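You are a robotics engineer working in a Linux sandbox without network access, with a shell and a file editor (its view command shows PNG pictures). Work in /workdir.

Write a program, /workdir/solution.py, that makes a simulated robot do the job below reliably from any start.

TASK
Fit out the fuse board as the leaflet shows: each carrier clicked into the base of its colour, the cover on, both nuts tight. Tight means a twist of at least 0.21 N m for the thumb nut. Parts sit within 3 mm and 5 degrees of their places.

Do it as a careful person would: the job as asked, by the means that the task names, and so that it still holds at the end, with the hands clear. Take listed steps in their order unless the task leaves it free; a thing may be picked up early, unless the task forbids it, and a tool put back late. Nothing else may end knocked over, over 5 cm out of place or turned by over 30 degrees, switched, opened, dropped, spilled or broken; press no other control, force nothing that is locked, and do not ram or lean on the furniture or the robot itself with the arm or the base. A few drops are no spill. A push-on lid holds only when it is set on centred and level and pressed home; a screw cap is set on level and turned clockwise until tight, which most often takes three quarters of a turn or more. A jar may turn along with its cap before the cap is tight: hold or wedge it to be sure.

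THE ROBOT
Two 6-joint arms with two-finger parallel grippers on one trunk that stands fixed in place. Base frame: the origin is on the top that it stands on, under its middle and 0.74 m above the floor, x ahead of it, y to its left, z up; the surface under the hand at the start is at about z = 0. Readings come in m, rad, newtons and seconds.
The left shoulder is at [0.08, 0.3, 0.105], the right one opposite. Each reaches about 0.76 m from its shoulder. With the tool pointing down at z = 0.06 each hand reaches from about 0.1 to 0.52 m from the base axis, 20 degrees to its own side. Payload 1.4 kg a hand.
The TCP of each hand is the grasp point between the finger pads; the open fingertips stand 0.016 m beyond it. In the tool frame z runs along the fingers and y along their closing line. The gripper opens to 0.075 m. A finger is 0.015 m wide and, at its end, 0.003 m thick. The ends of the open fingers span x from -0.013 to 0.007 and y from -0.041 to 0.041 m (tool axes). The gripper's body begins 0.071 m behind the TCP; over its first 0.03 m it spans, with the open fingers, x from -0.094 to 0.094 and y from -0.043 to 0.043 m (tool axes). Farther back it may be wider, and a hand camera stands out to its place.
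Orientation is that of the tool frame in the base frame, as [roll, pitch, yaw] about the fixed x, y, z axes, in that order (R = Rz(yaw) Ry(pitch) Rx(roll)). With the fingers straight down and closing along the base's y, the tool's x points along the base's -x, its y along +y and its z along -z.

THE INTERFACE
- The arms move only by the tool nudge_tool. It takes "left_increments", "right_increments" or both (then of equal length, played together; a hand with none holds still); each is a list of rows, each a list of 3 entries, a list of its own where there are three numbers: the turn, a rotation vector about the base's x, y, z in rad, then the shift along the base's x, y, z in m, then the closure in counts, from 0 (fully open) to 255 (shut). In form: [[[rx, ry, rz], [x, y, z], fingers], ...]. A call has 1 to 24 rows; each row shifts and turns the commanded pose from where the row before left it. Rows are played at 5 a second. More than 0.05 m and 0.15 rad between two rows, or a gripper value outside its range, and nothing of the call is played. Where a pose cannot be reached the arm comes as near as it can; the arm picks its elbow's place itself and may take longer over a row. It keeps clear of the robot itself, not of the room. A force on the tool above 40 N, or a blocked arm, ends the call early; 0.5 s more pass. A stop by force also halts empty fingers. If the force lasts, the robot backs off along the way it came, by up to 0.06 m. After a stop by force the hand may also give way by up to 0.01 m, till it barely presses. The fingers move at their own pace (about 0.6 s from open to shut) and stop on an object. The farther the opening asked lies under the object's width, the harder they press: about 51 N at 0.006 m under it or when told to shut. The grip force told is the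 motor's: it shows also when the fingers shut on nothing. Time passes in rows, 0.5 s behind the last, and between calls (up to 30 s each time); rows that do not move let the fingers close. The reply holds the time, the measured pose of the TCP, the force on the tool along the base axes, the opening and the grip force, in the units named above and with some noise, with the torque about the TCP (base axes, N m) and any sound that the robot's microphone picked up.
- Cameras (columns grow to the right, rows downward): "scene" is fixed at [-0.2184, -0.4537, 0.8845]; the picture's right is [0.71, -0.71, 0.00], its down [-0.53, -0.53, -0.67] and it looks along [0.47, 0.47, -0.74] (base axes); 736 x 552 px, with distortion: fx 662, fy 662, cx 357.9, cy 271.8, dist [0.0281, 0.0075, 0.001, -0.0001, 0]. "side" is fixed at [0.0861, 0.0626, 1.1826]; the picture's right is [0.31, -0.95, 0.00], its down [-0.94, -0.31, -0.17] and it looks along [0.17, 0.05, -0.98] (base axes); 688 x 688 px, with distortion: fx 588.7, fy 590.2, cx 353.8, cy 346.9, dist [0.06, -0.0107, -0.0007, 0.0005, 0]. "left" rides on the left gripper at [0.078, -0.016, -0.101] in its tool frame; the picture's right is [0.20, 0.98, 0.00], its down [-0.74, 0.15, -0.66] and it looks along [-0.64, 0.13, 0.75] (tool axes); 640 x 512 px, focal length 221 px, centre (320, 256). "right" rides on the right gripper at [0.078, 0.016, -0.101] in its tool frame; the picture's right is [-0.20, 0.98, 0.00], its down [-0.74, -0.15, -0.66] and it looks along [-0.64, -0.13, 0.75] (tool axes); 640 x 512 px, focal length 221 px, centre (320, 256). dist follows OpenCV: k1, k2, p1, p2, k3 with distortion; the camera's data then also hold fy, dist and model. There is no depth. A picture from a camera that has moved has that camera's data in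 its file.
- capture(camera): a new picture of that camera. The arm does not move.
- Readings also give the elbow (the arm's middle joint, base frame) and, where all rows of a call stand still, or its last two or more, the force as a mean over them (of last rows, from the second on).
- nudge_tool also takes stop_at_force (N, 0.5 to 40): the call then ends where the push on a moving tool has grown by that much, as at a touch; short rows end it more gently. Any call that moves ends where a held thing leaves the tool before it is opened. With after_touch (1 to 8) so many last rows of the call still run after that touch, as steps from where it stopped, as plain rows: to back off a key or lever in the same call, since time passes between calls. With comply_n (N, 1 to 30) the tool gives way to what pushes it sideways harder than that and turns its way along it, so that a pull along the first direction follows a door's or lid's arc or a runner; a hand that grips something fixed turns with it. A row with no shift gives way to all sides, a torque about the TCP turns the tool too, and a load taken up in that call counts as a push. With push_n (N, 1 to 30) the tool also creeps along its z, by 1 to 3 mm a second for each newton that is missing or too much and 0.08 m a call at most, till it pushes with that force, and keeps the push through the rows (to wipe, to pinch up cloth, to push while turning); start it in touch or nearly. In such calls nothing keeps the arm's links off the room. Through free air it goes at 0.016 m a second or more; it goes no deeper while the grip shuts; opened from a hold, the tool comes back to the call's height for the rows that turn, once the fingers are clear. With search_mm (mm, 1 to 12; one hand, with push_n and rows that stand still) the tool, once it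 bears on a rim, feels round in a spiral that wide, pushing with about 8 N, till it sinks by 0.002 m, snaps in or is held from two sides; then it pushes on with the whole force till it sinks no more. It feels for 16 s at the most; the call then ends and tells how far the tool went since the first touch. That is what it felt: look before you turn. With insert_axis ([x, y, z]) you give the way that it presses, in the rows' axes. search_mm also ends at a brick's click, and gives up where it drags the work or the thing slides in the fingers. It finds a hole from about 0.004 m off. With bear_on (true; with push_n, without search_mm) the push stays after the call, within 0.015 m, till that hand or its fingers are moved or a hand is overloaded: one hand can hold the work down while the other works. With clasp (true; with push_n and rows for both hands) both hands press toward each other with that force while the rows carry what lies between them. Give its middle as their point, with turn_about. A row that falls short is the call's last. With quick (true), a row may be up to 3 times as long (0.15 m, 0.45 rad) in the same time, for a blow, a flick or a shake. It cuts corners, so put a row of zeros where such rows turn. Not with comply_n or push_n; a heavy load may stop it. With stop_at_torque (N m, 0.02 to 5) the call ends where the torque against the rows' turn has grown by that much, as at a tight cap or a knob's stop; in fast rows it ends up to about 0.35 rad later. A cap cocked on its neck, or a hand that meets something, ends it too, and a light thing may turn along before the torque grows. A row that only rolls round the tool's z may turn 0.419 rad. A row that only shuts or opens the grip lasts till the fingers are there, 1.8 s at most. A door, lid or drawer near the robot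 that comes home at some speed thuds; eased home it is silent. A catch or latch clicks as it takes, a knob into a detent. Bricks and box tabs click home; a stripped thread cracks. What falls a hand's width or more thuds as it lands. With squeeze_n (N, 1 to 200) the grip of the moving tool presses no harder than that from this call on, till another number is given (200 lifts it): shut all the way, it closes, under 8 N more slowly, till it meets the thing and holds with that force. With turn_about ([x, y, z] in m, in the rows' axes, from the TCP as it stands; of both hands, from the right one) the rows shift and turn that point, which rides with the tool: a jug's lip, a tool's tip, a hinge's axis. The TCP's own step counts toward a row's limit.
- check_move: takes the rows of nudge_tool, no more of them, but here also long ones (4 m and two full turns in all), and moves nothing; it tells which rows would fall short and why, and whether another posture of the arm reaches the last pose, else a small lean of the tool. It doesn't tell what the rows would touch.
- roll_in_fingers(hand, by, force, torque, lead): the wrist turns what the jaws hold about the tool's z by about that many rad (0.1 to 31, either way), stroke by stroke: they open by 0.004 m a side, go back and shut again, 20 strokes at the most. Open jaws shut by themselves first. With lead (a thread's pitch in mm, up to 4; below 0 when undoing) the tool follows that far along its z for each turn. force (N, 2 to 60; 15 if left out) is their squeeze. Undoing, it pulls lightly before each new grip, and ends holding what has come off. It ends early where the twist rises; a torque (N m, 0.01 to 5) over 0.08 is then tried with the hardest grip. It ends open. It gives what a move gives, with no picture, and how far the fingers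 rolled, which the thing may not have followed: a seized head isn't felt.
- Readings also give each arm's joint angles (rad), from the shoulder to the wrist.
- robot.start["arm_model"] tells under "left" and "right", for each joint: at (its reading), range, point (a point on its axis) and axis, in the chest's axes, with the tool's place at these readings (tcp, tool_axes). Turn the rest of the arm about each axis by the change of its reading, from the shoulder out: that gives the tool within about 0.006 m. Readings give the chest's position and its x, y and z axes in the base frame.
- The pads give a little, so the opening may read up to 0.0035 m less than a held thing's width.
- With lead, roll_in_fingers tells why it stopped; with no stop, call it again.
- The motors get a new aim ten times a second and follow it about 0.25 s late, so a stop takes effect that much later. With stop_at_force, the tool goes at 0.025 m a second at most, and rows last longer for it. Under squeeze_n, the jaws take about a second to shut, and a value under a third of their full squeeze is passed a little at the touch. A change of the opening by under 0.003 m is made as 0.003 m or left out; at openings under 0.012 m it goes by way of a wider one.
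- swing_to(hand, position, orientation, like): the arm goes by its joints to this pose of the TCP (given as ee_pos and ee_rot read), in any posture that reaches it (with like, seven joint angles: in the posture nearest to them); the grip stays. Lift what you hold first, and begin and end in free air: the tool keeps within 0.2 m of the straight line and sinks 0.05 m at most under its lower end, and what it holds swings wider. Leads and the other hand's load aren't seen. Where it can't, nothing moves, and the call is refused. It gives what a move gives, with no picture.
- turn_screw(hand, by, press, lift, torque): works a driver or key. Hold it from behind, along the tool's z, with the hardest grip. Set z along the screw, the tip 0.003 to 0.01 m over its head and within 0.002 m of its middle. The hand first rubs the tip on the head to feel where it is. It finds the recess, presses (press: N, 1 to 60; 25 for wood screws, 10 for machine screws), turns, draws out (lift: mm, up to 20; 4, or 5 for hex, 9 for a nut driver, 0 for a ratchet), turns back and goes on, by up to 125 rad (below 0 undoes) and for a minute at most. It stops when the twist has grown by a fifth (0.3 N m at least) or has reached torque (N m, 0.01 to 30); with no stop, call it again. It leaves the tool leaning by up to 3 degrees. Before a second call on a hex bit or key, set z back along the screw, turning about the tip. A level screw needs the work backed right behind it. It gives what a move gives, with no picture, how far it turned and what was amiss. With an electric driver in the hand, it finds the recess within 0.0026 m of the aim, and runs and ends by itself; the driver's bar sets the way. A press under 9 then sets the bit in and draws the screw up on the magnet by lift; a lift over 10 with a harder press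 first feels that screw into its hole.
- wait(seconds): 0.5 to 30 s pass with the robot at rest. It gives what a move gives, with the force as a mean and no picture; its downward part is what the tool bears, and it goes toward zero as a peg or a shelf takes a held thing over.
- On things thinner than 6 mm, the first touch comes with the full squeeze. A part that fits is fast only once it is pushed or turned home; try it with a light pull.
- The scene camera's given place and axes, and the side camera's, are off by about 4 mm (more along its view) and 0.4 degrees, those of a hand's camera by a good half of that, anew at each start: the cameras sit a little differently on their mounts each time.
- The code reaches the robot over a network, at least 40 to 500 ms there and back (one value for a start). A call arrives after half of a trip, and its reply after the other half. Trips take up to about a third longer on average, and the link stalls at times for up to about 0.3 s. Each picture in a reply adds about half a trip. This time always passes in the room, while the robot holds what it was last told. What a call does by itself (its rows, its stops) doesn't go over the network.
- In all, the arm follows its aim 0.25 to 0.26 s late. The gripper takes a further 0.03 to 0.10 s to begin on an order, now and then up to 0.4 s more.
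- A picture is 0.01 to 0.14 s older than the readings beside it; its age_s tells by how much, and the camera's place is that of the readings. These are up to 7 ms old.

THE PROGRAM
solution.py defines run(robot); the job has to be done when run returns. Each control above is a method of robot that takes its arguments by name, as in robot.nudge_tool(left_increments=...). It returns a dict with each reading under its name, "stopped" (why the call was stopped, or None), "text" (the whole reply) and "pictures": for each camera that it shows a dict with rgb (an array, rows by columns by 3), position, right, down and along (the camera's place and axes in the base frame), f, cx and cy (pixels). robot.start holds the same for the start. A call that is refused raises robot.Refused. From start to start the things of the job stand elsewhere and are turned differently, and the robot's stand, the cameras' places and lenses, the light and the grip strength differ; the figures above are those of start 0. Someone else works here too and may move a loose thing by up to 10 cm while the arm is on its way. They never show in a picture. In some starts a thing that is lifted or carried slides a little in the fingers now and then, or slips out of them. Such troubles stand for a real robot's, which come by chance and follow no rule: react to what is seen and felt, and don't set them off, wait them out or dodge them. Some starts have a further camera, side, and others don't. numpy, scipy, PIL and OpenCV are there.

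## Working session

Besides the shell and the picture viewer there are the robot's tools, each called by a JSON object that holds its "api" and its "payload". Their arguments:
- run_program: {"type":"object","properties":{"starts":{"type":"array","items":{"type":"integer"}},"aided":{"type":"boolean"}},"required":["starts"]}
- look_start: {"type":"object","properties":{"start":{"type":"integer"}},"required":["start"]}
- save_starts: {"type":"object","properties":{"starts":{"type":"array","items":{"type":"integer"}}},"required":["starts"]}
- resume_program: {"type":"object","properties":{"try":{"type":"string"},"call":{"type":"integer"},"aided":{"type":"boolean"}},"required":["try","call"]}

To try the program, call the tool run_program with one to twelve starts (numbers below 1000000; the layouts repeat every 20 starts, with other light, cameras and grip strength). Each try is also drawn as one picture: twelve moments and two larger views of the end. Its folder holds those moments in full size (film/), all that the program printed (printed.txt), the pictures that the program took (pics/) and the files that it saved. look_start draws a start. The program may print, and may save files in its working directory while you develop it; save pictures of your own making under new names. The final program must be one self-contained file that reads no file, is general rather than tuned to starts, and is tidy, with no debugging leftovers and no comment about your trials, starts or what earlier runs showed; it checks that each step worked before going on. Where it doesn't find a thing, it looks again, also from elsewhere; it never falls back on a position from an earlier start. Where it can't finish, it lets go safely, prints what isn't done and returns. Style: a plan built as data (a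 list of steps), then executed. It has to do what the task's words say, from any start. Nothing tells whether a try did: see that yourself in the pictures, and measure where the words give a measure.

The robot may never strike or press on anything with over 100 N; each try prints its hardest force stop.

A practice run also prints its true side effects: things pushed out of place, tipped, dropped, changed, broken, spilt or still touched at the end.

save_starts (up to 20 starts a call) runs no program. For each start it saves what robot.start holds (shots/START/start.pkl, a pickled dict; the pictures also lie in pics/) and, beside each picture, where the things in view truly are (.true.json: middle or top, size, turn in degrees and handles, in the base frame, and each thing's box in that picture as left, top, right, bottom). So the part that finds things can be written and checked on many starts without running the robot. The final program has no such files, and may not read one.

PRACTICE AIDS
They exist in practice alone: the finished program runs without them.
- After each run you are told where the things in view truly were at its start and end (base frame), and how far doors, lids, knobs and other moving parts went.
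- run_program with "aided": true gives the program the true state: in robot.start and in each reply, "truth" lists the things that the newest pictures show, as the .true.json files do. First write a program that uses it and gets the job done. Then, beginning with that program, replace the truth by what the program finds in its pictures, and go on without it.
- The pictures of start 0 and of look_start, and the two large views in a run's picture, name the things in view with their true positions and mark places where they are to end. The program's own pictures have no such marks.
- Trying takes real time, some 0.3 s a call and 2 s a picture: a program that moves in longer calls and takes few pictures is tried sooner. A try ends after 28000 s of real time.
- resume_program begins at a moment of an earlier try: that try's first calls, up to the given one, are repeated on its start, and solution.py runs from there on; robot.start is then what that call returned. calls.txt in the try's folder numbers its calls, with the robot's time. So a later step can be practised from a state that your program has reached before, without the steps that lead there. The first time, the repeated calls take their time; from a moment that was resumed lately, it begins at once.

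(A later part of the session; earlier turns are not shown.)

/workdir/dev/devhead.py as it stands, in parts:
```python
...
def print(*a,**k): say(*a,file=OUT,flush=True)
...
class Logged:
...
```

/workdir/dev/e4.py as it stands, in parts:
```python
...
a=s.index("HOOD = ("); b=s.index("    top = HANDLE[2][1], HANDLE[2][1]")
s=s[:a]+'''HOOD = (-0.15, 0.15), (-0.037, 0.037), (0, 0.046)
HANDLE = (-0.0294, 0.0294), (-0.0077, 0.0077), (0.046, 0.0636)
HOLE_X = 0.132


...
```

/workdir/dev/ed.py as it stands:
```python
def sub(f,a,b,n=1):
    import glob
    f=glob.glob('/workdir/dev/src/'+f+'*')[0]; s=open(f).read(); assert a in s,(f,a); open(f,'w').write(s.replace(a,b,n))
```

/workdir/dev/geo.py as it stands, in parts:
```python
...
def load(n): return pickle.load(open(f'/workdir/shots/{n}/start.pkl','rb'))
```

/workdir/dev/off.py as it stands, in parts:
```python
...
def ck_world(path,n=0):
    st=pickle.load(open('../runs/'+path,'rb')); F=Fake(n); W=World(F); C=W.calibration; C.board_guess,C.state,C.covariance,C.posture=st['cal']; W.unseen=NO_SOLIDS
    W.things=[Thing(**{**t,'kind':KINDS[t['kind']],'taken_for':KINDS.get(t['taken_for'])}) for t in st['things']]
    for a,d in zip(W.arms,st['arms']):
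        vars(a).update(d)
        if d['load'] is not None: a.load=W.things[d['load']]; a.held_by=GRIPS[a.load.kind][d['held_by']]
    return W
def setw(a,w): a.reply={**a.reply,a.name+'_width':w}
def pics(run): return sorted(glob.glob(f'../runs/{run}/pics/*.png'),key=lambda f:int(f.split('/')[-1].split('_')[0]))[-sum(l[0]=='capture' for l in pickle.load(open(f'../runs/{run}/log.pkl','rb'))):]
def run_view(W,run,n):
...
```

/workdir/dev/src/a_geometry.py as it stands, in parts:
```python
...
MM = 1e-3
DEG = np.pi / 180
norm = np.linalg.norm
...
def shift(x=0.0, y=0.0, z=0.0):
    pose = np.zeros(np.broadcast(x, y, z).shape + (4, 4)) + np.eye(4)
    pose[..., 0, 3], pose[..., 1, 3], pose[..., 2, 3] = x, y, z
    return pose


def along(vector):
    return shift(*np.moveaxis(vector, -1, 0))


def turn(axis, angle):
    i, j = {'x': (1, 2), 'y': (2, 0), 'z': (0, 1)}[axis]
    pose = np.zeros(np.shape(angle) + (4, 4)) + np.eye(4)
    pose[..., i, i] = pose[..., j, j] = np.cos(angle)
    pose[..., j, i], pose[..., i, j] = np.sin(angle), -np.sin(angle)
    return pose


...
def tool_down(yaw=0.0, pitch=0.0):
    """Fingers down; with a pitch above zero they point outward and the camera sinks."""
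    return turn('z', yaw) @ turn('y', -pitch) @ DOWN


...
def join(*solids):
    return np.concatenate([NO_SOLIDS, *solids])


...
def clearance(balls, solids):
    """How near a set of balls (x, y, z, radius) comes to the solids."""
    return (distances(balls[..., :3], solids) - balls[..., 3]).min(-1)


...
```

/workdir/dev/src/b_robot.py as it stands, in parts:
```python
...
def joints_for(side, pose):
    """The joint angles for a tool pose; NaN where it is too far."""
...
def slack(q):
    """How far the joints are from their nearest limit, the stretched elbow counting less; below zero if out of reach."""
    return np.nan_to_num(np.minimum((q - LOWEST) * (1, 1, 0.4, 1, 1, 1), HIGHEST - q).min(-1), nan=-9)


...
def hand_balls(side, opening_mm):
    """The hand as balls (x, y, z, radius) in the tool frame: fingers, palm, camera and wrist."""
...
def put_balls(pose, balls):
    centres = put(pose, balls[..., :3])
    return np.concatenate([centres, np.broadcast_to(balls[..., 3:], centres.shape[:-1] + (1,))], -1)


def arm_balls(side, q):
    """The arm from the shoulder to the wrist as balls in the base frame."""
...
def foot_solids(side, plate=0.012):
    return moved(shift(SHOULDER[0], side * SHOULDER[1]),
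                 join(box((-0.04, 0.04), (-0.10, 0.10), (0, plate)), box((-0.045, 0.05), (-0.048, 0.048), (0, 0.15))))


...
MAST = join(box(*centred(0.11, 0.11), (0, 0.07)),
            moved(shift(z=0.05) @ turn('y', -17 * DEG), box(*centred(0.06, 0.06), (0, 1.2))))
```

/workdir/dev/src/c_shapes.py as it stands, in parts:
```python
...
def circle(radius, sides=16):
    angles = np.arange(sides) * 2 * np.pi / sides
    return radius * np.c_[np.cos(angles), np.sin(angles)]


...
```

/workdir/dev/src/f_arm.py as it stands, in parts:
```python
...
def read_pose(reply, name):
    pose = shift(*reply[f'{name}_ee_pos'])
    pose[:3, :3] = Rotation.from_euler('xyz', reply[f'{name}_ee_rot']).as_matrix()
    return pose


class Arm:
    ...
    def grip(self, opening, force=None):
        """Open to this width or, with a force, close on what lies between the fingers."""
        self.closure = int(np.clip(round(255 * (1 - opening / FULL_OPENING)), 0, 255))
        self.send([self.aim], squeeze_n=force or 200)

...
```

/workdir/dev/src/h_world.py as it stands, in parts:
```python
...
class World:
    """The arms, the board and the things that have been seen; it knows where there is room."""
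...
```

```bash
cd /workdir/dev; sed -n '/the right nut/,$p' ../runs/037_start253/out.txt | cut -c1-200 | head -50; echo; sed -n 50,135p ../runs/037_start250/out.txt | grep -v "^line\|^  offs" | cut -c1-170
```

```text
== the right nut t=1692 call 818 cpu 394
  pick nut [ 0.253 -0.432  0.008] rs24:0.93
  loca 826#183 bf1 s0.80 c0.97 n82 [ 0.2541 -0.4331  0.0076] b nut [0.218, -0.441, 0.008] y-162.0 t0
  meas 832#184 bf1 86/86/86 hold [-0.35  0.18 -1.04 -0.13  0.27  0.02] w28.5 rel [-265.4 -340.2   36.1] b nut [0.217, -0.439, 0.036] y-162.0 t1
== the right nut t=1716 call 832 cpu 400
  meas 835#185 bf1 84/86/86 hold [ 0.06  0.25 -1.66 -0.14  0.54  0.  ] w28.5 rel [  -0.7 -129.2  129.4] b nut [0.482, -0.23, 0.13] y-159.0 t0
  meas 839#186 bf1 91/91/91 hold [-0.15  0.15 -1.41 -0.11  0.57  0.  ] w28.5 rel [   1.2 -132.4  119.4] b nut [0.483, -0.233, 0.12] y-159.0 t0
   [843 1745s] the right tool went since the first touch: [0.0089, 0.0002, -0.0055] | stopped in row 2 (right hand): it sank and bears again, or is held from two sides; the commanded pose is now the m
  offs 11.7 7.9 6.4
  loca 848#187 bf0 s0.44 c0.63 n87 [ 0.5084 -0.2106  0.102 ] b nut [0.498, -0.231, 0.1] y-156.0 t40
  offs 0.0 0.0 0.0
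== tightening the left nut t=1750 call 848 cpu 403
  stroke left pitch 42 sweep 60
   [933 2010s] stopped in row 3 (left hand): the torque grew by the amount asked; the commanded pose is now the measured one
  twist 0.15 False turned -13 F [-2.1, 4.1, -1.7] T [0.03, -0.04, -0.06] 59.2
   [940 2018s] stopped in row 4 (left hand): the torque grew by the amount asked; the commanded pose is now the measured one
  twist 0.26 False turned -7 F [-1.5, 3.8, -1.1] T [-0.12, -0.06, -0.1] 59.1
   [947 2026s] stopped in row 3 (left hand): the torque grew by the amount asked; the commanded pose is now the measured one
  twist 0.26 False turned -2 F [-1.7, 3.6, -0.3] T [0.05, -0.04, -0.04] 59.4
  loca 951#189 bf0 s0.89 c0.82 n74 [0.4953 0.0536 0.095 ] b nut [0.483, 0.032, 0.096] y-97.0 t0
  offs 0.9 -1.5 0.8
== tightening the right nut t=2030 call 951 cpu 407
  stroke right pitch 30 sweep 45
!!tightening the right nut: it does not get tight
line 2238, in attempt <line 2253, in fit <line 2158, in tighten <
== tightening the right nut t=2050 call 962 cpu 408
  stroke right pitch 30 sweep 45
!!tightening the right nut: it does not get tight
line 2238, in attempt <line 2253, in fit <line 2158, in tighten <
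== tightening the right nut t=2070 call 975 cpu 409
  stroke right pitch 30 sweep 45
!!tightening the right nut: it does not get tight
line 2238, in attempt <line 2253, in fit <line 2158, in tighten <
== tightening the right nut t=2086 call 985 cpu 410
  stroke right pitch 30 sweep 45
!!tightening the right nut: it does not get tight
line 2238, in attempt <line 2253, in fit <line 2158, in tighten <
== tightening the right nut t=2104 call 997 cpu 412
  stroke right pitch 30 sweep 45
!!tightening the right nut: it does not get tight
line 2238, in attempt <line 2253, in fit <line 2158, in tighten <
END ['tightening the right nut'] cpu 414.031021292

  meas 204#57 bf1 84/84/84 hold [-0.03  0.13 -0.56  0.67 -0.2  -0.14] w21.0 rel [-350.9  261.8   41.4]  base [0.182, 0.263, 0.042] y112.0 t1
  meas 207#58 bf1 82/83/83 hold [ 0.11  0.11 -0.6   0.57 -0.38 -0.18] w21.0 rel [-300.3  -15.6   50.3]  base [0.232, -0.014, 0.05] y41.0 t1
  pick black base [ 0.236 -0.026  0.012] rs30:0.86
!!the black base: the black base is not where it was
== the black base t=499 call 217 cpu 141
  pick black base [0.289 0.081 0.011] le12:0.86
  pick black base [0.289 0.089 0.001] lx12:0.48
  loca 775#305 bf1 s0.84 c0.91 n113 [0.2895 0.0792 0.0068] rrier [0.274, 0.087, 0.011] y48.0 t90
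  meas 781#306 bf1 86/87/87 hold [-3.21 -0.41 -1.57  0.74 -0.7  -1.  ] w23.2 rel [-252.2   88.7   36.4] rrier [0.274, 0.087, 0.039] y-54.0 t90
  meas 783#307 bf1 89/89/89 hold [-3.21 -0.36 -1.63  0.62 -0.48 -0.93] w23.2 rel [-250.    69.1   50.7] rrier [0.286, 0.063, 0.053] y-113.0 t90
  pick black base [0.29  0.061 0.011] le24:0.84
  loca 1064#429 bf1 s0.82 c0.90 n102 [0.2965 0.0534 0.0037] rrier [0.284, 0.065, 0.011] y147.0 t90
  meas 1071#430 bf1 76/74/94 hold [  2.06   1.25   2.77  -0.22 -14.38  -0.08] w47.0 rel [-245.6   64.3   30.5] rrier [0.283, 0.066, 0.037] y-55.0 t89
  meas 1074#431 bf1 87/88/88 hold [  2.09   1.15   2.61  -0.17 -14.16  -0.11] w47.0 rel [-138.1  128.4   90.6] rrier [0.389, 0.134, 0.093] y142.0 t126
  loca 1078#432 bf1 s0.49 c0.79 n92 [0.4044 0.1136 0.0895] rrier [0.388, 0.133, 0.092] y142.0 t126
  loca 1080#433 bf1 s0.43 c0.65 n87 [0.4041 0.1132 0.0889] rrier [0.388, 0.133, 0.092] y142.0 t126
   [1086 2716s] stopped in row 1 (right hand): the held thing left the tool; the commanded pose is now the measured one
!!the black base: the black base is not seen in the hand
== the black base t=2723 call 1091 cpu 946
  pick black base [ 0.034 -0.385  0.011] NONE
  pick black base [ 0.035 -0.384  0.011] NONE
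   [1139 2859s] right hand out of reach, approached as far as the arm can: row 1 (row 1: joint 4 at its end (1 is at the shoulder); short by 0.005 m and 0.017 rad)
!!the black base: the right hand was stopped
== the black base t=2863 call 1142 cpu 992
  pick black base [0.336 0.212 0.011] le12:0.86
  pick black base [0.338 0.211 0.   ] lx12:0.44
  loca 1692#693 bf1 s0.77 c0.91 n79 [0.3323 0.217  0.0072] rrier [0.312, 0.228, 0.011] y-32.0 t90
  meas 1699#694 bf1 79/79/79 hold [-1.95  0.44 -1.87 -0.4  -0.17  0.35] w23.7 rel [-215.6  229.1   37.6] rrier [0.312, 0.23, 0.04] y125.0 t90
  meas 1702#695 bf1 77/77/77 hold [-2.02  0.56 -1.84 -0.24 -0.06  0.03] w23.4 rel [-267.2   47.8   50.7] rrier [0.27, 0.054, 0.052] y-99.0 t89
  pick black base [ 0.557 -0.415  0.011] NONE
  pick white carrier [ 0.514 -0.402  0.011] rx36:0.40
!!the black base: the white carrier is not where it was
== the black base t=4312 call 1720 cpu 1519
  pick black base [0.272 0.035 0.011] le24:0.84
  pick black base [ 0.234 -0.023  0.011] rs30:0.86
  loca 1873#765 bf0 s0.81 c0.50 n122 [ 0.2364 -0.0208  0.0137]  base [0.231, -0.016, 0.012] y41.0 t0
  meas 1880#766 bf0 84/84/84 hold [-0.77  0.11  1.39  0.2  -0.42  0.1 ] w20.9 rel [-302.2  -13.5   42.2]  base [0.23, -0.017, 0.041] y41.0 t0
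== the black base t=4729 call 1880 cpu 1671
  meas 1884#767 bf1 76/76/76 hold [-0.23 -0.04  1.7   0.01 -1.41  0.47] w20.9 rel [ -0.5 -58.2  83.2]  base [0.532, -0.058, 0.084] y-90.0 t0
  meas 1888#768 bf1 75/74/65 hold [ 0.01  0.05  1.3   0.25 -1.25  0.22] w20.9 rel [  0.3 -57.3  60.5]  base [0.533, -0.058, 0.061] y-88.0 t10
  loca 1896#769 bf1 s0.85 c0.94 n80 [ 0.536  -0.0795  0.0427]  base [0.533, -0.059, 0.044] y-90.0 t0
== the blue base t=4761 call 1896 cpu 1675
  pick blue base [0.371 0.045 0.011] rs24:0.85
  loca 1902#771 bf1 s0.86 c0.97 n120 [0.3708 0.0423 0.0113]  base [0.363, 0.055, 0.012] y-42.0 t0
  meas 1910#772 bf1 89/89/89 hold [-0.83 -0.01  0.23 -0.31 -0.21 -0.24] w21.0 rel [-169.8   52.9   35.3]  base [0.363, 0.053, 0.036] y-42.0 t1
== the blue base t=4783 call 1910 cpu 1680
  meas 1914#773 bf1 82/82/81 hold [-1.09 -0.03  0.77 -0.28 -0.48 -0.51] w21.0 rel [ -0.9 -95.9  82.4]  base [0.53, -0.096, 0.083] y-90.0 t1
  meas 1918#774 bf1 82/82/82 hold [-1.73 -0.26  1.58 -0.26 -0.66 -0.14] w21.0 rel [  1.7 -98.8  57.8]  base [0.532, -0.098, 0.059] y-91.0 t9
  loca 1926#775 bf1 s0.84 c0.97 n84 [ 0.5338 -0.1173  0.0428]  base [0.533, -0.097, 0.044] y-90.0 t0
== the red carrier t=4811 call 1926 cpu 1683
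  pick red carrier [ 0.491 -0.479  0.011] re18:0.72
  loca 1933#777 bf0 s0.87 c0.73 n139 [ 0.4818 -0.4789  0.0109] rrier [0.508, -0.458, 0.011] y-169.0 t90
  meas 1937#778 bf0 85/81/85 hold [-0.31  0.03  0.8  -0.16 -0.28  0.13] w47.0 rel [ -38.3 -459.6   36.8] rrier [0.505, -0.457, 0.036] y-27.0 t89
  meas 1940#779 bf1 88/88/88 hold [-0.29  0.13  0.79 -0.46 -0.11 -0.31] w47.0 rel [-125.1  -95.4  114.7] rrier [0.409, -0.099, 0.108] y-83.0 t34
  loca 1943#780 bf1 s0.85 c0.78 n84 [ 0.4067 -0.11    0.1141] rrier [0.409, -0.099, 0.108] y-83.0 t34
  loca 1945#781 bf1 s0.79 c0.73 n104 [ 0.4065 -0.1097  0.114 ] rrier [0.409, -0.099, 0.108] y-83.0 t33
  meas 1954#782 bf1 84/84/55 hold [ 1.31 -0.17  0.26  0.41  0.32 -0.35] w21.0 rel [-127.6  -95.2  113.7] rrier [0.408, -0.099, 0.107] y-83.0 t33
== the red carrier t=4870 call 1954 cpu 1697
  meas 1959#783 bf1 87/87/54 hold [ 1.24 -0.13  0.37  0.55  0.32 -0.47] w21.0 rel [ -0.9  98.2 111.9] rrier [0.533, 0.098, 0.104] y-90.0 t1
  meas 1963#784 bf1 84/85/55 hold [ 1.22 -0.22  0.16  0.52 -0.16 -0.12] w20.9 rel [-0.6 97.9 88.6] rrier [0.533, 0.099, 0.081] y-90.0 t8
   [1968 4898s] heard: snap
  loca 1972#785 bf1 s0.83 c0.88 n97 [0.5387 0.0768 0.0684] rrier [0.533, 0.097, 0.062] y-90.0 t0
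== the white carrier t=4903 call 1972 cpu 1700
  pick white carrier [ 0.517 -0.401  0.011] rLx18:0.16
!!the white carrier: the white carrier is not where it was
== the white carrier t=4931 call 1979 cpu 1713
  pick white carrier [ 0.514 -0.406  0.011] rx36:0.25
!!the white carrier: the white carrier is not where it was
== the white carrier t=4949 call 1984 cpu 1725
  pick white carrier [ 0.509 -0.401  0.011] rLx48:0.20
!!the white carrier: the white carrier is not where it was
== the white carrier t=4968 call 1990 cpu 1737
```

```bash
cd /workdir/dev; sed -n '/^def foot_solids/,/^$/p;/^MAST/p;/^UPPER_ARM/p;/^def hand_solids/,/^$/p;/^def wrist_solids/,/^$/p;/^def hand_balls/,/^$/p;/^def arm_balls/,/^$/p;/^SHOULDER/p' src/b_robot.py; cat > y3.py <<'E'
exec(open('off.py').read())
import re
W=ck_world('037_start242/ck_133.pkl')
def ds(balls,solid):
    c=[clearance(b[None],solid[None]) for b in balls]; k=int(np.argmin(c)); return '%5.0f@%s'%(c[k]*1e3,k)
for rd in sorted(glob.glob('../runs/03[4-7]_*')):
    try: log=pickle.load(open(rd+'/log.pkl','rb'))
    except: continue
    for i,l in enumerate(log):
        t=l[2].get('text','')
        if "robot's body" in t:
            h='left' if 'left hand out' in t else 'right'; a=W.arms[h=='right']; T=read_pose(l[2],h); q=joints_for(a.side,T)
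            hb=put_balls(T,hand_balls(a.side,round(l[2][h+'_width']/MM))); ab=arm_balls(a.side,q)
            print(rd[-12:],i,h[0],T[:3,3].round(3),'z',T[:3,2].round(2),'L plate/col',*[ds(hb,s) for s in foot_solids(1)],'R',*[ds(hb,s) for s in foot_solids(-1)],'mast',*[ds(hb,s) for s in MAST],'arm',*[ds(ab,s) for s in MAST],re.search('short by [0-9.]+',t).group(0)[9:])
print((hand_balls(1,43)*1e3).round().astype(int).tolist())
E
python y3.py
```

```text
SHOULDER = np.array([0.06, 0.3, 0.105])
UPPER_ARM = box((-0.036, 0.036), (-0.042, 0.042), (-0.036, 0.30))
def hand_solids(opening):
    """The fingers and the palm, in the tool frame."""
    solids = [box(*PALM)]
    for (z0, back0, thick0), (z1, back1, thick1) in zip(FINGER_CUTS, FINGER_CUTS[1:]):
        planes = box((0, FINGER_FRONT), (opening / 2, 0), (z1, z0))
        back, outer = (back1 - back0) / (z1 - z0), (thick1 - thick0) / (z1 - z0)
        planes[0, 0] = -1, 0, back, back0 - back * z0
        planes[0, 3] = 0, 1, -outer, outer * z0 - thick0 - opening / 2
        planes /= norm(planes[..., :3], axis=-1, keepdims=True)
        solids += [planes, planes * (1, -1, 1, 1)]
    return join(*solids)

def wrist_solids(side):
    """The camera and the wrist, in the tool frame."""
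    return join(box((-0.01, 0.10), np.add((-0.02, 0.02), -0.016 * side), (-0.14, -0.088)),
                box((-0.084, -0.004), (-0.04, 0.04), (-0.21, -0.10)))

def hand_balls(side, opening_mm):
    """The hand as balls (x, y, z, radius) in the tool frame: fingers, palm, camera and wrist."""
    cuts, points = np.array(FINGER_CUTS)[::-1], []
    for z in (0.016, 0.011, 0.005, -0.002, -0.01, -0.02, -0.03, -0.042, -0.055, -0.07):
        back, thick = (np.interp(z, cuts[:, 0], cuts[:, k]) for k in (1, 2))
        for x in np.linspace(back, FINGER_FRONT, 2 + int((FINGER_FRONT - back) / 0.012)):
            points += [(x, sign * (opening_mm * MM / 2 + y), z, 0) for sign in (-1, 1) for y in (0, thick)]
    points += [(x, y, -0.088, 0.02) for x in np.linspace(-0.081, -0.001, 5) for y in np.linspace(-0.03, 0.03, 4)]
    points += [(x, -0.016 * side, -0.128 + 0.2 * x, 0.011) for x in (0.0, 0.02, 0.04, 0.06)]
    points += [(0.081, -0.016 * side, -0.106, 0.021)]
    points += [(-WRIST_TO_TCP[0], 0, z, 0.04) for z in (-0.115, -0.145, -0.175)]
    return np.array(points)

def arm_balls(side, q):
    """The arm from the shoulder to the wrist as balls in the base frame."""
    links = link_poses(side, q)
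    balls = {1: [(0, 0, z, 0.045) for z in np.linspace(0.06, 0.264, 5)],
             2: [(-0.06, 0, z, 0.042) for z in np.linspace(0, 0.245, 6)],
             3: [(-0.03, 0, 0.06, 0.055)]}
    return np.concatenate([put_balls(links[k], np.array(balls[k])) for k in balls], -2)

def foot_solids(side, plate=0.012):
    return moved(shift(SHOULDER[0], side * SHOULDER[1]),
                 join(box((-0.04, 0.04), (-0.10, 0.10), (0, plate)), box((-0.045, 0.05), (-0.048, 0.048), (0, 0.15))))

MAST = join(box(*centred(0.11, 0.11), (0, 0.07)),
034_start202 555 r [ 0.164 -0.269  0.027] z [-0.44 -0.15 -0.88] L plate/col   371@179   423@179 R    38@11     9@240 mast   140@203   164@159 arm   180@9   195@5 0.005
034_start202 568 r [ 0.164 -0.27   0.026] z [-0.45 -0.14 -0.88] L plate/col   373@179   425@179 R    38@11    10@240 mast   141@203   166@119 arm   180@8   197@5 0.005
034_start202 584 r [ 0.165 -0.269  0.025] z [-0.44 -0.16 -0.88] L plate/col   371@179   423@179 R    38@11     9@240 mast   140@203   164@159 arm   180@8   195@5 0.006
034_start202 597 r [ 0.164 -0.27   0.024] z [-0.46 -0.16 -0.87] L plate/col   371@179   423@179 R    37@11    10@240 mast   139@203   164@203 arm   177@8   194@5 0.004
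034_start202 614 r [ 0.165 -0.269  0.025] z [-0.44 -0.16 -0.88] L plate/col   371@179   423@179 R    38@11     9@240 mast   140@203   164@159 arm   180@8   195@5 0.005
034_start204 288 r [ 0.169 -0.338  0.044] z [-0.26  0.13 -0.96] L plate/col   483@240   535@240 R    43@9     2@240 mast   228@240   253@240 arm   202@3   224@4 0.005
034_start205 656 r [ 0.213 -0.408  0.042] z [ 0.65  0.14 -0.75] L plate/col   557@179   609@179 R    35@240    23@235 mast   302@179   327@179 arm   146@2   126@4 0.004
037_start242 160 r [0.06  0.168 0.083] z [ 0.31  0.27 -0.91] L plate/col    52@9    25@143 R   295@240   347@240 mast    57@240    65@240 arm   116@1    52@10 0.009
037_start242 172 r [0.075 0.172 0.072] z [-0.4   0.61 -0.68] L plate/col    43@10    35@141 R   232@240   284@240 mast    42@235    55@235 arm   122@11    94@11 0.006
037_start242 174 r [0.074 0.172 0.07 ] z [-0.4   0.62 -0.68] L plate/col    43@8    36@141 R   232@240   284@240 mast    40@235    54@235 arm   120@11    93@11 0.005
037_start242 176 r [0.075 0.172 0.07 ] z [-0.4   0.62 -0.68] L plate/col    42@10    35@141 R   232@240   284@240 mast    39@235    54@235 arm   119@11    93@11 0.008
037_start242 178 r [0.074 0.172 0.069] z [-0.4   0.62 -0.68] L plate/col    42@8    36@141 R   232@240   284@240 mast    39@235    54@235 arm   119@11    92@11 0.004
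037_start242 188 r [0.055 0.168 0.082] z [ 0.37  0.33 -0.87] L plate/col    51@8    28@143 R   289@240   341@240 mast    44@240    59@240 arm   122@1    37@10 0.01
037_start242 197 r [0.071 0.17  0.076] z [ 0.04  0.33 -0.94] L plate/col    43@4    23@143 R   287@240   339@240 mast    57@173    57@240 arm   120@1    77@11 0.008
037_start242 200 r [0.07  0.171 0.075] z [ 0.04  0.33 -0.94] L plate/col    42@4    22@143 R   288@240   340@240 mast    57@213    58@240 arm   120@1    77@11 0.007
037_start242 211 l [0.091 0.188 0.076] z [-0.07  0.06 -1.  ] L plate/col    46@11    22@240 R   289@219   341@219 mast    58@147    59@219 arm   129@11    40@11 0.01
037_start242 1784 r [0.074 0.171 0.064] z [-0.36  0.54 -0.76] L plate/col    36@8    27@141 R   233@240   285@240 mast    41@235    57@235 arm   122@11    85@11 0.009
037_start242 1786 r [0.074 0.171 0.064] z [-0.36  0.54 -0.76] L plate/col    35@8    27@141 R   233@240   285@240 mast    41@235    57@235 arm   122@11    85@11 0.005
037_start242 1791 r [0.074 0.171 0.064] z [-0.36  0.54 -0.76] L plate/col    35@8    27@141 R   233@240   285@240 mast    41@235    57@235 arm   122@11    85@11 0.004
037_start245 653 r [ 0.216 -0.409  0.04 ] z [ 0.64  0.15 -0.75] L plate/col   560@179   612@179 R    35@240    25@235 mast   305@179   330@179 arm   150@2   133@4 0.004
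[[-7, -22, 16, 0], [-7, -24, 16, 0], [-7, 22, 16, 0], [-7, 24, 16, 0], [0, -22, 16, 0], [0, -24, 16, 0], [0, 22, 16, 0], [0, 24, 16, 0], [7, -22, 16, 0], [7, -24, 16, 0], [7, 22, 16, 0], [7, 24, 16, 0], [-10, -22, 11, 0], [-10, -25, 11, 0], [-10, 22, 11, 0], [-10, 25, 11, 0], [-1, -22, 11, 0], [-1, -25, 11, 0], [-1, 22, 11, 0], [-1, 25, 11, 0], [7, -22, 11, 0], [7, -25, 11, 0], [7, 22, 11, 0], [7, 25, 11, 0], [-13, -22, 5, 0], [-13, -26, 5, 0], [-13, 22, 5, 0], [-13, 26, 5, 0], [-3, -22, 5, 0], [-3, -26, 5, 0], [-3, 22, 5, 0], [-3, 26, 5, 0], [7, -22, 5, 0], [7, -26, 5, 0], [7, 22, 5, 0], [7, 26, 5, 0], [-18, -22, -2, 0], [-18, -27, -2, 0], [-18, 22, -2, 0], [-18, 27, -2, 0], [-10, -22, -2, 0], [-10, -27, -2, 0], [-10, 22, -2, 0], [-10, 27, -2, 0], [-1, -22, -2, 0], [-1, -27, -2, 0], [-1, 22, -2, 0], [-1, 27, -2, 0], [7, -22, -2, 0], [7, -27, -2, 0], [7, 22, -2, 0], [7, 27, -2, 0], [-26, -22, -10, 0], [-26, -30, -10, 0], [-26, 22, -10, 0], [-26, 30, -10, 0], [-15, -22, -10, 0], [-15, -30, -10, 0], [-15, 22, -10, 0], [-15, 30, -10, 0], [-4, -22, -10, 0], [-4, -30, -10, 0], [-4, 22, -10, 0], [-4, 30, -10, 0], [7, -22, -10, 0], [7, -30, -10, 0], [7, 22, -10, 0], [7, 30, -10, 0], [-35, -22, -20, 0], [-35, -34, -20, 0], [-35, 22, -20, 0], [-35, 34, -20, 0], [-25, -22, -20, 0], [-25, -34, -20, 0], [-25, 22, -20, 0], [-25, 34, -20, 0], [-14, -22, -20, 0], [-14, -34, -20, 0], [-14, 22, -20, 0], [-14, 34, -20, 0], [-4, -22, -20, 0], [-4, -34, -20, 0], [-4, 22, -20, 0], [-4, 34, -20, 0], [7, -22, -20, 0], [7, -34, -20, 0], [7, 22, -20, 0], [7, 34, -20, 0], [-47, -22, -30, 0], [-47, -38, -30, 0], [-47, 22, -30, 0], [-47, 38, -30, 0], [-36, -22, -30, 0], [-36, -38, -30, 0], [-36, 22, -30, 0], [-36, 38, -30, 0], [-25, -22, -30, 0], [-25, -38, -30, 0], [-25, 22, -30, 0], [-25, 38, -30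, 0], [-15, -22, -30, 0], [-15, -38, -30, 0], [-15, 22, -30, 0], [-15, 38, -30, 0], [-4, -22, -30, 0], [-4, -38, -30, 0], [-4, 22, -30, 0], [-4, 38, -30, 0], [7, -22, -30, 0], [7, -38, -30, 0], [7, 22, -30, 0], [7, 38, -30, 0], [-64, -22, -42, 0], [-64, -42, -42, 0], [-64, 22, -42, 0], [-64, 42, -42, 0], [-52, -22, -42, 0], [-52, -42, -42, 0], [-52, 22, -42, 0], [-52, 42, -42, 0], [-40, -22, -42, 0], [-40, -42, -42, 0], [-40, 22, -42, 0], [-40, 42, -42, 0], [-28, -22, -42, 0], [-28, -42, -42, 0], [-28, 22, -42, 0], [-28, 42, -42, 0], [-17, -22, -42, 0], [-17, -42, -42, 0], [-17, 22, -42, 0], [-17, 42, -42, 0], [-5, -22, -42, 0], [-5, -42, -42, 0], [-5, 22, -42, 0], [-5, 42, -42, 0], [7, -22, -42, 0], [7, -42, -42, 0], [7, 22, -42, 0], [7, 42, -42, 0], [-80, -22, -55, 0], [-80, -46, -55, 0], [-80, 22, -55, 0], [-80, 46, -55, 0], [-69, -22, -55, 0], [-69, -46, -55, 0], [-69, 22, -55, 0], [-69, 46, -55, 0], [-58, -22, -55, 0], [-58, -46, -55, 0], [-58, 22, -55, 0], [-58, 46, -55, 0], [-47, -22, -55, 0], [-47, -46, -55, 0], [-47, 22, -55, 0], [-47, 46, -55, 0], [-36, -22, -55, 0], [-36, -46, -55, 0], [-36, 22, -55, 0], [-36, 46, -55, 0], [-25, -22, -55, 0], [-25, -46, -55, 0], [-25, 22, -55, 0], [-25, 46, -55, 0], [-15, -22, -55, 0], [-15, -46, -55, 0], [-15, 22, -55, 0], [-15, 46, -55, 0], [-4, -22, -55, 0], [-4, -46, -55, 0], [-4, 22, -55, 0], [-4, 46, -55, 0], [7, -22, -55, 0], [7, -46, -55, 0], [7, 22, -55, 0], [7, 46, -55, 0], [-93, -22, -70, 0], [-93, -47, -70, 0], [-93, 22, -70, 0], [-93, 47, -70, 0], [-82, -22, -70, 0], [-82, -47, -70, 0], [-82, 22, -70, 0], [-82, 47, -70, 0], [-71, -22, -70, 0], [-71, -47, -70, 0], [-71, 22, -70, 0], [-71, 47, -70, 0], [-60, -22, -70, 0], [-60, -47, -70, 0], [-60, 22, -70, 0], [-60, 47, -70, 0], [-49, -22, -70, 0], [-49, -47, -70, 0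], [-49, 22, -70, 0], [-49, 47, -70, 0], [-37, -22, -70, 0], [-37, -47, -70, 0], [-37, 22, -70, 0], [-37, 47, -70, 0], [-26, -22, -70, 0], [-26, -47, -70, 0], [-26, 22, -70, 0], [-26, 47, -70, 0], [-15, -22, -70, 0], [-15, -47, -70, 0], [-15, 22, -70, 0], [-15, 47, -70, 0], [-4, -22, -70, 0], [-4, -47, -70, 0], [-4, 22, -70, 0], [-4, 47, -70, 0], [7, -22, -70, 0], [7, -47, -70, 0], [7, 22, -70, 0], [7, 47, -70, 0], [-81, -30, -88, 20], [-81, -10, -88, 20], [-81, 10, -88, 20], [-81, 30, -88, 20], [-61, -30, -88, 20], [-61, -10, -88, 20], [-61, 10, -88, 20], [-61, 30, -88, 20], [-41, -30, -88, 20], [-41, -10, -88, 20], [-41, 10, -88, 20], [-41, 30, -88, 20], [-21, -30, -88, 20], [-21, -10, -88, 20], [-21, 10, -88, 20], [-21, 30, -88, 20], [-1, -30, -88, 20], [-1, -10, -88, 20], [-1, 10, -88, 20], [-1, 30, -88, 20], [0, -16, -128, 11], [20, -16, -124, 11], [40, -16, -120, 11], [60, -16, -116, 11], [81, -16, -106, 21], [-44, 0, -115, 40], [-44, 0, -145, 40], [-44, 0, -175, 40]]
```

```bash
cd /workdir/dev; cat > y4.py <<'E'
import pickle,numpy as np
D=pickle.load(open('bw0.pkl','rb'))+pickle.load(open('bw1.pkl','rb'))
ramp=lambda x,a,b:np.clip((x-a)/(b-a),0,1)
def feats(d):
    rgb=d['rgb']; v=rgb.max(1); ch=v-rgb.min(1); return rgb,v,ch,ch/(v+1e-6),rgb[:,0]-rgb[:,2]
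def old(d):
    rgb,v,ch,s,rb=feats(d); return ramp(v,.42,.32)*ramp(rb,.08,.04)*ramp(ch,.13,.08)
def mk(a,b,c,e,f=.08,g=.04,loc=True):
    def new(d):
        rgb,v,ch,s,rb=feats(d); ref=d['usual']+.01 if loc else d['wood'][2]
        return np.maximum.reduce([old(d),ramp(v/ref,a,b)*ramp(rb,f,g)*ramp(ch,.16,.11),ramp(v/ref,c,e)*ramp(s,.9,.8)*0+ramp(v/ref,c,e)*ramp(ch,.14,.1)])
    return new
def white(d):
    rgb,v,ch,s,rb=feats(d); w=d['wood'][1]; return ramp(s,w*.62,w*.42)*ramp(v,.3,.45)
def mw(a,b):
    return lambda d:white(d)*ramp(d['rgb'].max(1)/(d['usual']+.01),a,b)
def rep(name,f):
    r={c:np.array([f(d)@d['w'] for d in D if d['colour']==c]) for c in('black','white')}
    print(name,*['| %s n%d p1,3,10,50,90,99 %s  >.5: %.2f'%(c,len(x),np.percentile(x,[1,3,10,50,90,99]).round(2),(x>.5).mean()) for c,x in r.items()])
rep('old',old)
for p in [(.85,.7,.28,.2),(.95,.8,.28,.2),(.8,.65,.28,.2),(.85,.7,.01,.0),(.85,.7,.35,.25),(.9,.75,.28,.2,.03,0),(.95,.8,.28,.2,.02,-.01),(.85,.7,.28,.2,.08,.04,False),(.95,.8,.28,.2,.02,-.01,False)]: rep(p,mk(*p))
rep('white',white); rep('w2',mw(.45,.7)); rep('w3',mw(.3,.6))
f=mk(.9,.75,.28,.2,.03,0)
for d in sorted([d for d in D if d['colour']=='black'],key=lambda d:f(d)@d['w'])[:12]: print(d['run'],d['n'],d['kind'],'%.2f %.2f'%(f(d)@d['w'],old(d)@d['w']),'out %.2f'%f(d)[d['w']<0].mean(),np.median(d['rgb'][d['w']>0],0).round(2),np.median(d['usual']).round(2))
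E
python y4.py
```

```text
old | black n561 p1,3,10,50,90,99 [0.35 0.61 0.71 0.88 0.97 1.  ]  >.5: 0.98 | white n248 p1,3,10,50,90,99 [0.   0.   0.   0.   0.09 0.37]  >.5: 0.00
(0.85, 0.7, 0.28, 0.2) | black n561 p1,3,10,50,90,99 [0.66 0.74 0.84 0.94 0.98 1.  ]  >.5: 1.00 | white n248 p1,3,10,50,90,99 [0.   0.   0.   0.02 0.15 0.41]  >.5: 0.00
(0.95, 0.8, 0.28, 0.2) | black n561 p1,3,10,50,90,99 [0.67 0.75 0.84 0.94 0.98 1.  ]  >.5: 1.00 | white n248 p1,3,10,50,90,99 [0.   0.   0.   0.04 0.18 0.49]  >.5: 0.01
(0.8, 0.65, 0.28, 0.2) | black n561 p1,3,10,50,90,99 [0.66 0.74 0.84 0.94 0.98 1.  ]  >.5: 1.00 | white n248 p1,3,10,50,90,99 [0.   0.   0.   0.02 0.14 0.38]  >.5: 0.00
(0.85, 0.7, 0.01, 0.0) | black n561 p1,3,10,50,90,99 [0.58 0.67 0.75 0.89 0.98 1.  ]  >.5: 0.99 | white n248 p1,3,10,50,90,99 [0.   0.   0.   0.02 0.15 0.41]  >.5: 0.00
(0.85, 0.7, 0.35, 0.25) | black n561 p1,3,10,50,90,99 [0.68 0.77 0.85 0.94 0.98 1.  ]  >.5: 1.00 | white n248 p1,3,10,50,90,99 [0.   0.   0.   0.02 0.15 0.41]  >.5: 0.00
(0.9, 0.75, 0.28, 0.2, 0.03, 0) | black n561 p1,3,10,50,90,99 [0.66 0.74 0.84 0.94 0.98 1.  ]  >.5: 1.00 | white n248 p1,3,10,50,90,99 [0.   0.   0.   0.01 0.09 0.37]  >.5: 0.00
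(0.95, 0.8, 0.28, 0.2, 0.02, -0.01) | black n561 p1,3,10,50,90,99 [0.64 0.75 0.84 0.94 0.98 1.  ]  >.5: 0.99 | white n248 p1,3,10,50,90,99 [0.   0.   0.   0.01 0.09 0.37]  >.5: 0.00
(0.85, 0.7, 0.28, 0.2, 0.08, 0.04, False) | black n561 p1,3,10,50,90,99 [0.76 0.81 0.88 0.95 1.   1.  ]  >.5: 1.00 | white n248 p1,3,10,50,90,99 [0.   0.   0.   0.03 0.18 0.5 ]  >.5: 0.01
(0.95, 0.8, 0.28, 0.2, 0.02, -0.01, False) | black n561 p1,3,10,50,90,99 [0.74 0.78 0.88 0.95 1.   1.  ]  >.5: 1.00 | white n248 p1,3,10,50,90,99 [0.   0.   0.   0.02 0.1  0.39]  >.5: 0.00
white | black n561 p1,3,10,50,90,99 [0.   0.   0.   0.04 0.09 0.46]  >.5: 0.01 | white n248 p1,3,10,50,90,99 [0.34 0.53 0.68 0.94 1.   1.  ]  >.5: 0.98
w2 | black n561 p1,3,10,50,90,99 [0.   0.   0.   0.03 0.08 0.27]  >.5: 0.00 | white n248 p1,3,10,50,90,99 [0.34 0.52 0.65 0.93 1.   1.  ]  >.5: 0.98
w3 | black n561 p1,3,10,50,90,99 [0.   0.   0.   0.04 0.09 0.4 ]  >.5: 0.01 | white n248 p1,3,10,50,90,99 [0.34 0.53 0.67 0.94 1.   1.  ]  >.5: 0.98
036_start237 54 carrier 0.40 0.18 out nan [0.37 0.39 0.41] 0.44
037_start253 56 base 0.48 0.30 out nan [0.39 0.39 0.39] 0.45
037_start246 56 base 0.53 0.31 out nan [0.15 0.09 0.06] 0.34
037_start253 55 base 0.53 0.35 out nan [0.38 0.37 0.37] 0.44
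037_start246 55 base 0.57 0.36 out nan [0.13 0.07 0.05] 0.27
037_start256 46 base 0.64 0.63 out nan [0.21 0.22 0.29] 0.31
037_start256 43 base 0.68 0.61 out nan [0.16 0.15 0.18] 0.59
037_start256 45 base 0.70 0.69 out nan [0.19 0.21 0.28] 0.3
037_start240 22 base 0.70 0.65 out nan [0.2  0.15 0.14] 0.69
034_start202 22 base 0.71 0.65 out nan [0.21 0.18 0.2 ] 0.65
037_start246 60 base 0.71 0.47 out nan [0.37 0.35 0.35] 0.96
037_start246 20 base 0.71 0.63 out nan [0.12 0.12 0.14] 0.52/workdir/dev/y4.py:24: RuntimeWarning: Mean of empty slice.
  for d in sorted([d for d in D if d['colour']=='black'],key=lambda d:f(d)@d['w'])[:12]: print(d['run'],d['n'],d['kind'],'%.2f %.2f'%(f(d)@d['w'],old(d)@d['w']),'out %.2f'%f(d)[d['w']<0].mean(),np.median(d['rgb'][d['w']>0],0).round(2),np.median(d['usual']).round(2))
numpy/_core/_methods.py:144: RuntimeWarning: invalid value encountered in divide
  ret = ret.dtype.type(ret / rcount)
```

```bash
cd /workdir/dev; cp -r src src_bak4; cat ed.py build.sh; python - <<'E'
from ed import sub
sub('d_',"wood_hue, wood_saturation, _ = np.median(np.r_[hsv[wood][::4], [(30, 0.53, 0)] * 500], axis=0)","wood_hue, wood_saturation, wood_value = np.median(np.r_[hsv[wood][::4], [(30, 0.53, 0.7)] * 500], axis=0)")
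sub('d_',"""        least = rgb.min(2)
""","""        least, shade = rgb.min(2), value / wood_value
        grey = ramp(rgb[..., 0] - rgb[..., 2], 0.07, 0.03) * ramp(shade, 0.85, 0.7)
""")
sub('d_',"""ramp(value, 0.42, 0.32) * ramp(rgb[..., 0] - rgb[..., 2], 0.08, 0.04) * ramp(chroma, 0.13, 0.08),""","""np.maximum(grey, ramp(shade, 0.28, 0.2)) * ramp(chroma, 0.145, 0.1),""")
E
cat > s6.py <<'E'

def run(robot):
    rb=Logged(robot); W=World(rb); rnd=np.random.default_rng(0); out=[]
    for a in W.arms: a.grip(0.036)
    for it in range(90):
        a=W.arms[it%2]; side=1 if it%4<2 else -1; n=4000
        if side!=a.side and it%8<4: side=a.side
        xy=np.c_[rnd.uniform(0.0,0.19,n),side*rnd.uniform(0.08,0.5,n),rnd.uniform(0.015,0.05,n)]
        T=along(xy)@tool_down(rnd.uniform(-np.pi,np.pi,n),rnd.uniform(-36,60,n)*DEG)@turn('x',rnd.normal(0,6*DEG,n))
        q=joints_for(a.side,T); ok=slack(q)>.05; T,q=T[ok],q[ok]
        hb=put_balls(T,hand_balls(a.side,36)); P,C=foot_solids(side)
        cp,cc=clearance(hb,P[None]),clearance(hb,join([C],MAST))
        k=np.flatnonzero((cp>.015)&(cp<.075)&(cc>.012))
        if not len(k): continue
        k=k[np.argsort(norm(q[k]-q[k[0]],axis=1))[:40]]; k=rnd.permutation(k)[:8]
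        rows=[]; prev=a.aim
        for t in T[k]:
            rows.append([list(Rotation.from_matrix(t[:3,:3]@prev[:3,:3].T).as_rotvec()),list(t[:3,3]-prev[:3,3]),a.closure]); prev=t
        try: r=robot.check_move(**{a.name+'_increments':rows})
        except robot.Refused as e: print('refused',e); continue
        out.append((a.side,side,T[k],r['text']))
        if it<6: print(r['text'])
    pickle.dump(out,open('guard.pkl','wb'))
E
./build.sh devhead.py s6.py
```

```text
def sub(f,a,b,n=1):
    import glob
    f=glob.glob('/workdir/dev/src/'+f+'*')[0]; s=open(f).read(); assert a in s,(f,a); open(f,'w').write(s.replace(a,b,n))
#!/bin/sh
# usage: [CK=run/ck_N.pkl] build.sh [extra dev files]
cd /workdir/dev; cat src/*.py "$@" > /workdir/solution.py
if [ $# -gt 0 ]; then if [ -n "$CK" ]; then echo "CK='$(base64 -w0 ../runs/$CK)'"; else echo "CK=None"; fi >> /workdir/solution.py; fi
python -m py_compile /workdir/solution.py && wc -l /workdir/solution.py
2342 /workdir/solution.py
```

{"api": "run_program", "payload": {"starts": [0], "aided": true}}

```text
start 0: the program ran to its end; ended at 47 s after 92 calls; force stops 0; side effects: none; picture: runs/038_start0/film.png
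truly, at the start (base frame, m): fuse base middle [0.328, 0.2, 0.012], turned -174.0 degrees; fuse base middle [0.317, 0.031, 0.012], turned 106.0 degrees; fuse base middle [0.258, 0.14, 0.012], turned 115.0 degrees; fuse base middle [0.465, 0.286, 0.012], turned 13.0 degrees; fuse base middle [0.227, 0.194, 0.012], turned 94.0 degrees; fuse base middle [0.263, 0.279, 0.012], turned 80.0 degrees; fuse cover middle [0.346, 0.507, 0.032], turned 164.0 degrees; fuse carrier middle [0.189, -0.115, 0.011], turned 2.0 degrees; fuse carrier middle [0.313, -0.052, 0.011], turned -38.0 degrees; fuse carrier middle [0.225, -0.043, 0.011], turned 3.0 degrees; fuse carrier middle [0.184, 0.104, 0.011], turned 55.0 degrees; fuse carrier middle [0.354, -0.403, 0.011], turned 87.0 degrees; fuse carrier middle [0.139, -0.042, 0.011], turned -41.0 degrees; thumb nut middle [0.191, -0.318, 0.008], turned 20.0 degrees; thumb nut middle [0.121, -0.183, 0.008], turned 101.0 degrees; carrier holder middle [0.375, -0.235, 0.01], turned -90.0 degrees
truly, at the end (base frame, m): fuse base middle [0.328, 0.2, 0.012], turned -174.0 degrees; fuse base middle [0.317, 0.031, 0.012], turned 106.0 degrees; fuse base middle [0.258, 0.14, 0.012], turned 115.0 degrees; fuse base middle [0.465, 0.286, 0.012], turned 13.0 degrees; fuse base middle [0.227, 0.194, 0.012], turned 94.0 degrees; fuse base middle [0.263, 0.279, 0.012], turned 80.0 degrees; fuse cover middle [0.346, 0.507, 0.032], turned 164.0 degrees; fuse carrier middle [0.189, -0.115, 0.011], turned 2.0 degrees; fuse carrier middle [0.313, -0.052, 0.011], turned -38.0 degrees; fuse carrier middle [0.225, -0.043, 0.011], turned 3.0 degrees; fuse carrier middle [0.184, 0.104, 0.011], turned 55.0 degrees; fuse carrier middle [0.354, -0.403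, 0.011], turned 87.0 degrees; fuse carrier middle [0.139, -0.042, 0.011], turned -41.0 degrees; thumb nut middle [0.191, -0.318, 0.008], turned 20.0 degrees; thumb nut middle [0.121, -0.183, 0.008], turned 101.0 degrees; carrier holder middle [0.375, -0.235, 0.01], turned -90.0 degrees
```

```bash
cd /workdir/dev; head -c 2500 ../runs/038_start0/out.txt; grep -c refused ../runs/038_start0/out.txt
```

```text
left hand would fall short: row 7, 8 (row 7: the arm would meet the robot's body; short by 0.149 m and 0.716 rad; no clear posture reaches the last pose from here)
every row is in reach
every row is in reach
right hand would fall short: row 2, 3, 5, 6, 7 (row 2: the arm would meet the robot's body; short by 0.017 m and 0.122 rad; another posture of the arm reaches the last pose)
every row is in reach
right hand would fall short: row 1, 2, 6 (row 1: the arm would meet the robot's body; short by 0.132 m and 0.14 rad; another posture of the arm reaches the last pose)
0
```

```bash
cd /workdir/dev; python - <<'E'
s=open('s6.py').read()
s=s.replace("range(90)","range(240)").replace("[:8]\n","[:6]\n").replace("for t in T[k]:","for t in (shift(z=np.array([.1,0,.1]))@T[k][:,None]).reshape(-1,4,4):").replace("ok=slack(q)>.05","ok=(slack(q)>.05)&(slack(joints_for(a.side,shift(z=.1)@T))>.03)")
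open('s6.py','w').write(s)
E
./build.sh devhead.py s6.py
```

```text
2342 /workdir/solution.py
```

{"api": "run_program", "payload": {"starts": [0], "aided": true}}

```text
start 0: the program ran to its end; ended at 70 s after 242 calls; force stops 0; side effects: none; picture: runs/039_start0/film.png
truly, at the start (base frame, m): fuse base middle [0.328, 0.2, 0.012], turned -174.0 degrees; fuse base middle [0.317, 0.031, 0.012], turned 106.0 degrees; fuse base middle [0.258, 0.14, 0.012], turned 115.0 degrees; fuse base middle [0.465, 0.286, 0.012], turned 13.0 degrees; fuse base middle [0.227, 0.194, 0.012], turned 94.0 degrees; fuse base middle [0.263, 0.279, 0.012], turned 80.0 degrees; fuse cover middle [0.346, 0.507, 0.032], turned 164.0 degrees; fuse carrier middle [0.189, -0.115, 0.011], turned 2.0 degrees; fuse carrier middle [0.313, -0.052, 0.011], turned -38.0 degrees; fuse carrier middle [0.225, -0.043, 0.011], turned 3.0 degrees; fuse carrier middle [0.184, 0.104, 0.011], turned 55.0 degrees; fuse carrier middle [0.354, -0.403, 0.011], turned 87.0 degrees; fuse carrier middle [0.139, -0.042, 0.011], turned -41.0 degrees; thumb nut middle [0.191, -0.318, 0.008], turned 20.0 degrees; thumb nut middle [0.121, -0.183, 0.008], turned 101.0 degrees; carrier holder middle [0.375, -0.235, 0.01], turned -90.0 degrees
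truly, at the end (base frame, m): fuse base middle [0.328, 0.2, 0.012], turned -174.0 degrees; fuse base middle [0.317, 0.031, 0.012], turned 106.0 degrees; fuse base middle [0.258, 0.14, 0.012], turned 115.0 degrees; fuse base middle [0.465, 0.286, 0.012], turned 13.0 degrees; fuse base middle [0.227, 0.194, 0.012], turned 94.0 degrees; fuse base middle [0.263, 0.279, 0.012], turned 80.0 degrees; fuse cover middle [0.346, 0.507, 0.032], turned 164.0 degrees; fuse carrier middle [0.189, -0.115, 0.011], turned 2.0 degrees; fuse carrier middle [0.313, -0.052, 0.011], turned -38.0 degrees; fuse carrier middle [0.225, -0.043, 0.011], turned 3.0 degrees; fuse carrier middle [0.184, 0.104, 0.011], turned 55.0 degrees; fuse carrier middle [0.354, -0.403, 0.011], turned 87.0 degrees; fuse carrier middle [0.139, -0.042, 0.011], turned -41.0 degrees; thumb nut middle [0.191, -0.318, 0.008], turned 20.0 degrees; thumb nut middle [0.121, -0.183, 0.008], turned 101.0 degrees; carrier holder middle [0.375, -0.235, 0.01], turned -90.0 degrees
```

```bash
cd /workdir/dev; cat > y5.py <<'E'
exec(open('off.py').read())
import re
R=[]
for sa,side,T,text in pickle.load(open('../runs/039_start0/guard.pkl','rb')):
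    m=re.search(r'short: row ([0-9, ]+)\(',text); bad={int(x) for x in m.group(1).replace(',',' ').split()} if m else set()
    for i,t in enumerate(T):
        if 3*i+1 not in bad: R.append((sa,side,t,3*i+2 in bad))
pickle.dump(R,open('guard.pkl','wb'))
print(len(R),sum(r[3] for r in R))
rows=[]
for sa,side,t,b in R:
    hb=put_balls(t,hand_balls(sa,36)); P,C=foot_solids(side)
    rows.append((sa==side,b,clearance(hb,P[None]),clearance(hb,C[None]),clearance(hb,MAST),*(t[:3,3]*(1,side,1))))
A=np.array(rows,float)
for own in (1,0):
    print('own',own)
    for lo in np.arange(.015,.075,.005):
        m=(A[:,0]==own)&(A[:,2]>=lo)&(A[:,2]<lo+.005); m2=m&(A[:,3]>.035)&(A[:,4]>.03)
        print(' plate %.3f  %d/%d   far from column %d/%d'%(lo,A[m,1].sum(),m.sum(),A[m2,1].sum(),m2.sum()))
    for lo in np.arange(.01,.06,.005):
        m=(A[:,0]==own)&(A[:,3]>=lo)&(A[:,3]<lo+.005)&(A[:,2]>.05); print(' col %.3f  %d/%d'%(lo,A[m,1].sum(),m.sum()))
im=np.full((900,700,3),255,np.uint8); f=lambda x,y:(int(x*2000+150),int(y*2000-120))
cv2.rectangle(im,f(.02,.2),f(.1,.4),0)
for r in A: cv2.circle(im,f(r[5],r[6]),3,(0,0,255) if r[1] else (0,160,0),-1 if r[0] else 1)
cv2.imwrite('o.png',im)
E
python y5.py
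```

```text
1331 57
own 1
 plate 0.015  18/44   far from column 5/11
 plate 0.020  9/57   far from column 2/24
 plate 0.025  6/101   far from column 0/42
 plate 0.030  2/106   far from column 0/39
 plate 0.035  2/98   far from column 2/59
 plate 0.040  0/151   far from column 0/78
 plate 0.045  0/121   far from column 0/77
 plate 0.050  0/108   far from column 0/70
 plate 0.055  0/78   far from column 0/57
 plate 0.060  1/70   far from column 0/51
 plate 0.065  0/51   far from column 0/35
 plate 0.070  0/31   far from column 0/19
 col 0.010  1/3
 col 0.015  0/10
 col 0.020  0/6
 col 0.025  0/7
 col 0.030  0/20
 col 0.035  0/18
 col 0.040  0/22
 col 0.045  0/17
 col 0.050  0/24
 col 0.055  0/20
own 0
 plate 0.015  13/34   far from column 1/6
 plate 0.020  2/28   far from column 0/10
 plate 0.025  1/30   far from column 0/7
 plate 0.030  1/31   far from column 0/11
 plate 0.035  1/22   far from column 0/6
 plate 0.040  0/28   far from column 0/14
 plate 0.045  1/27   far from column 0/16
 plate 0.050  0/25   far from column 0/11
 plate 0.055  0/25   far from column 0/13
 plate 0.060  0/29   far from column 0/18
 plate 0.065  0/13   far from column 0/9
 plate 0.070  0/23   far from column 0/17
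 col 0.010  0/0
 col 0.015  0/0
 col 0.020  0/0
 col 0.025  0/0
 col 0.030  0/0
 col 0.035  0/0
 col 0.040  0/1
 col 0.045  0/2
 col 0.050  0/4
 col 0.055  0/1
```

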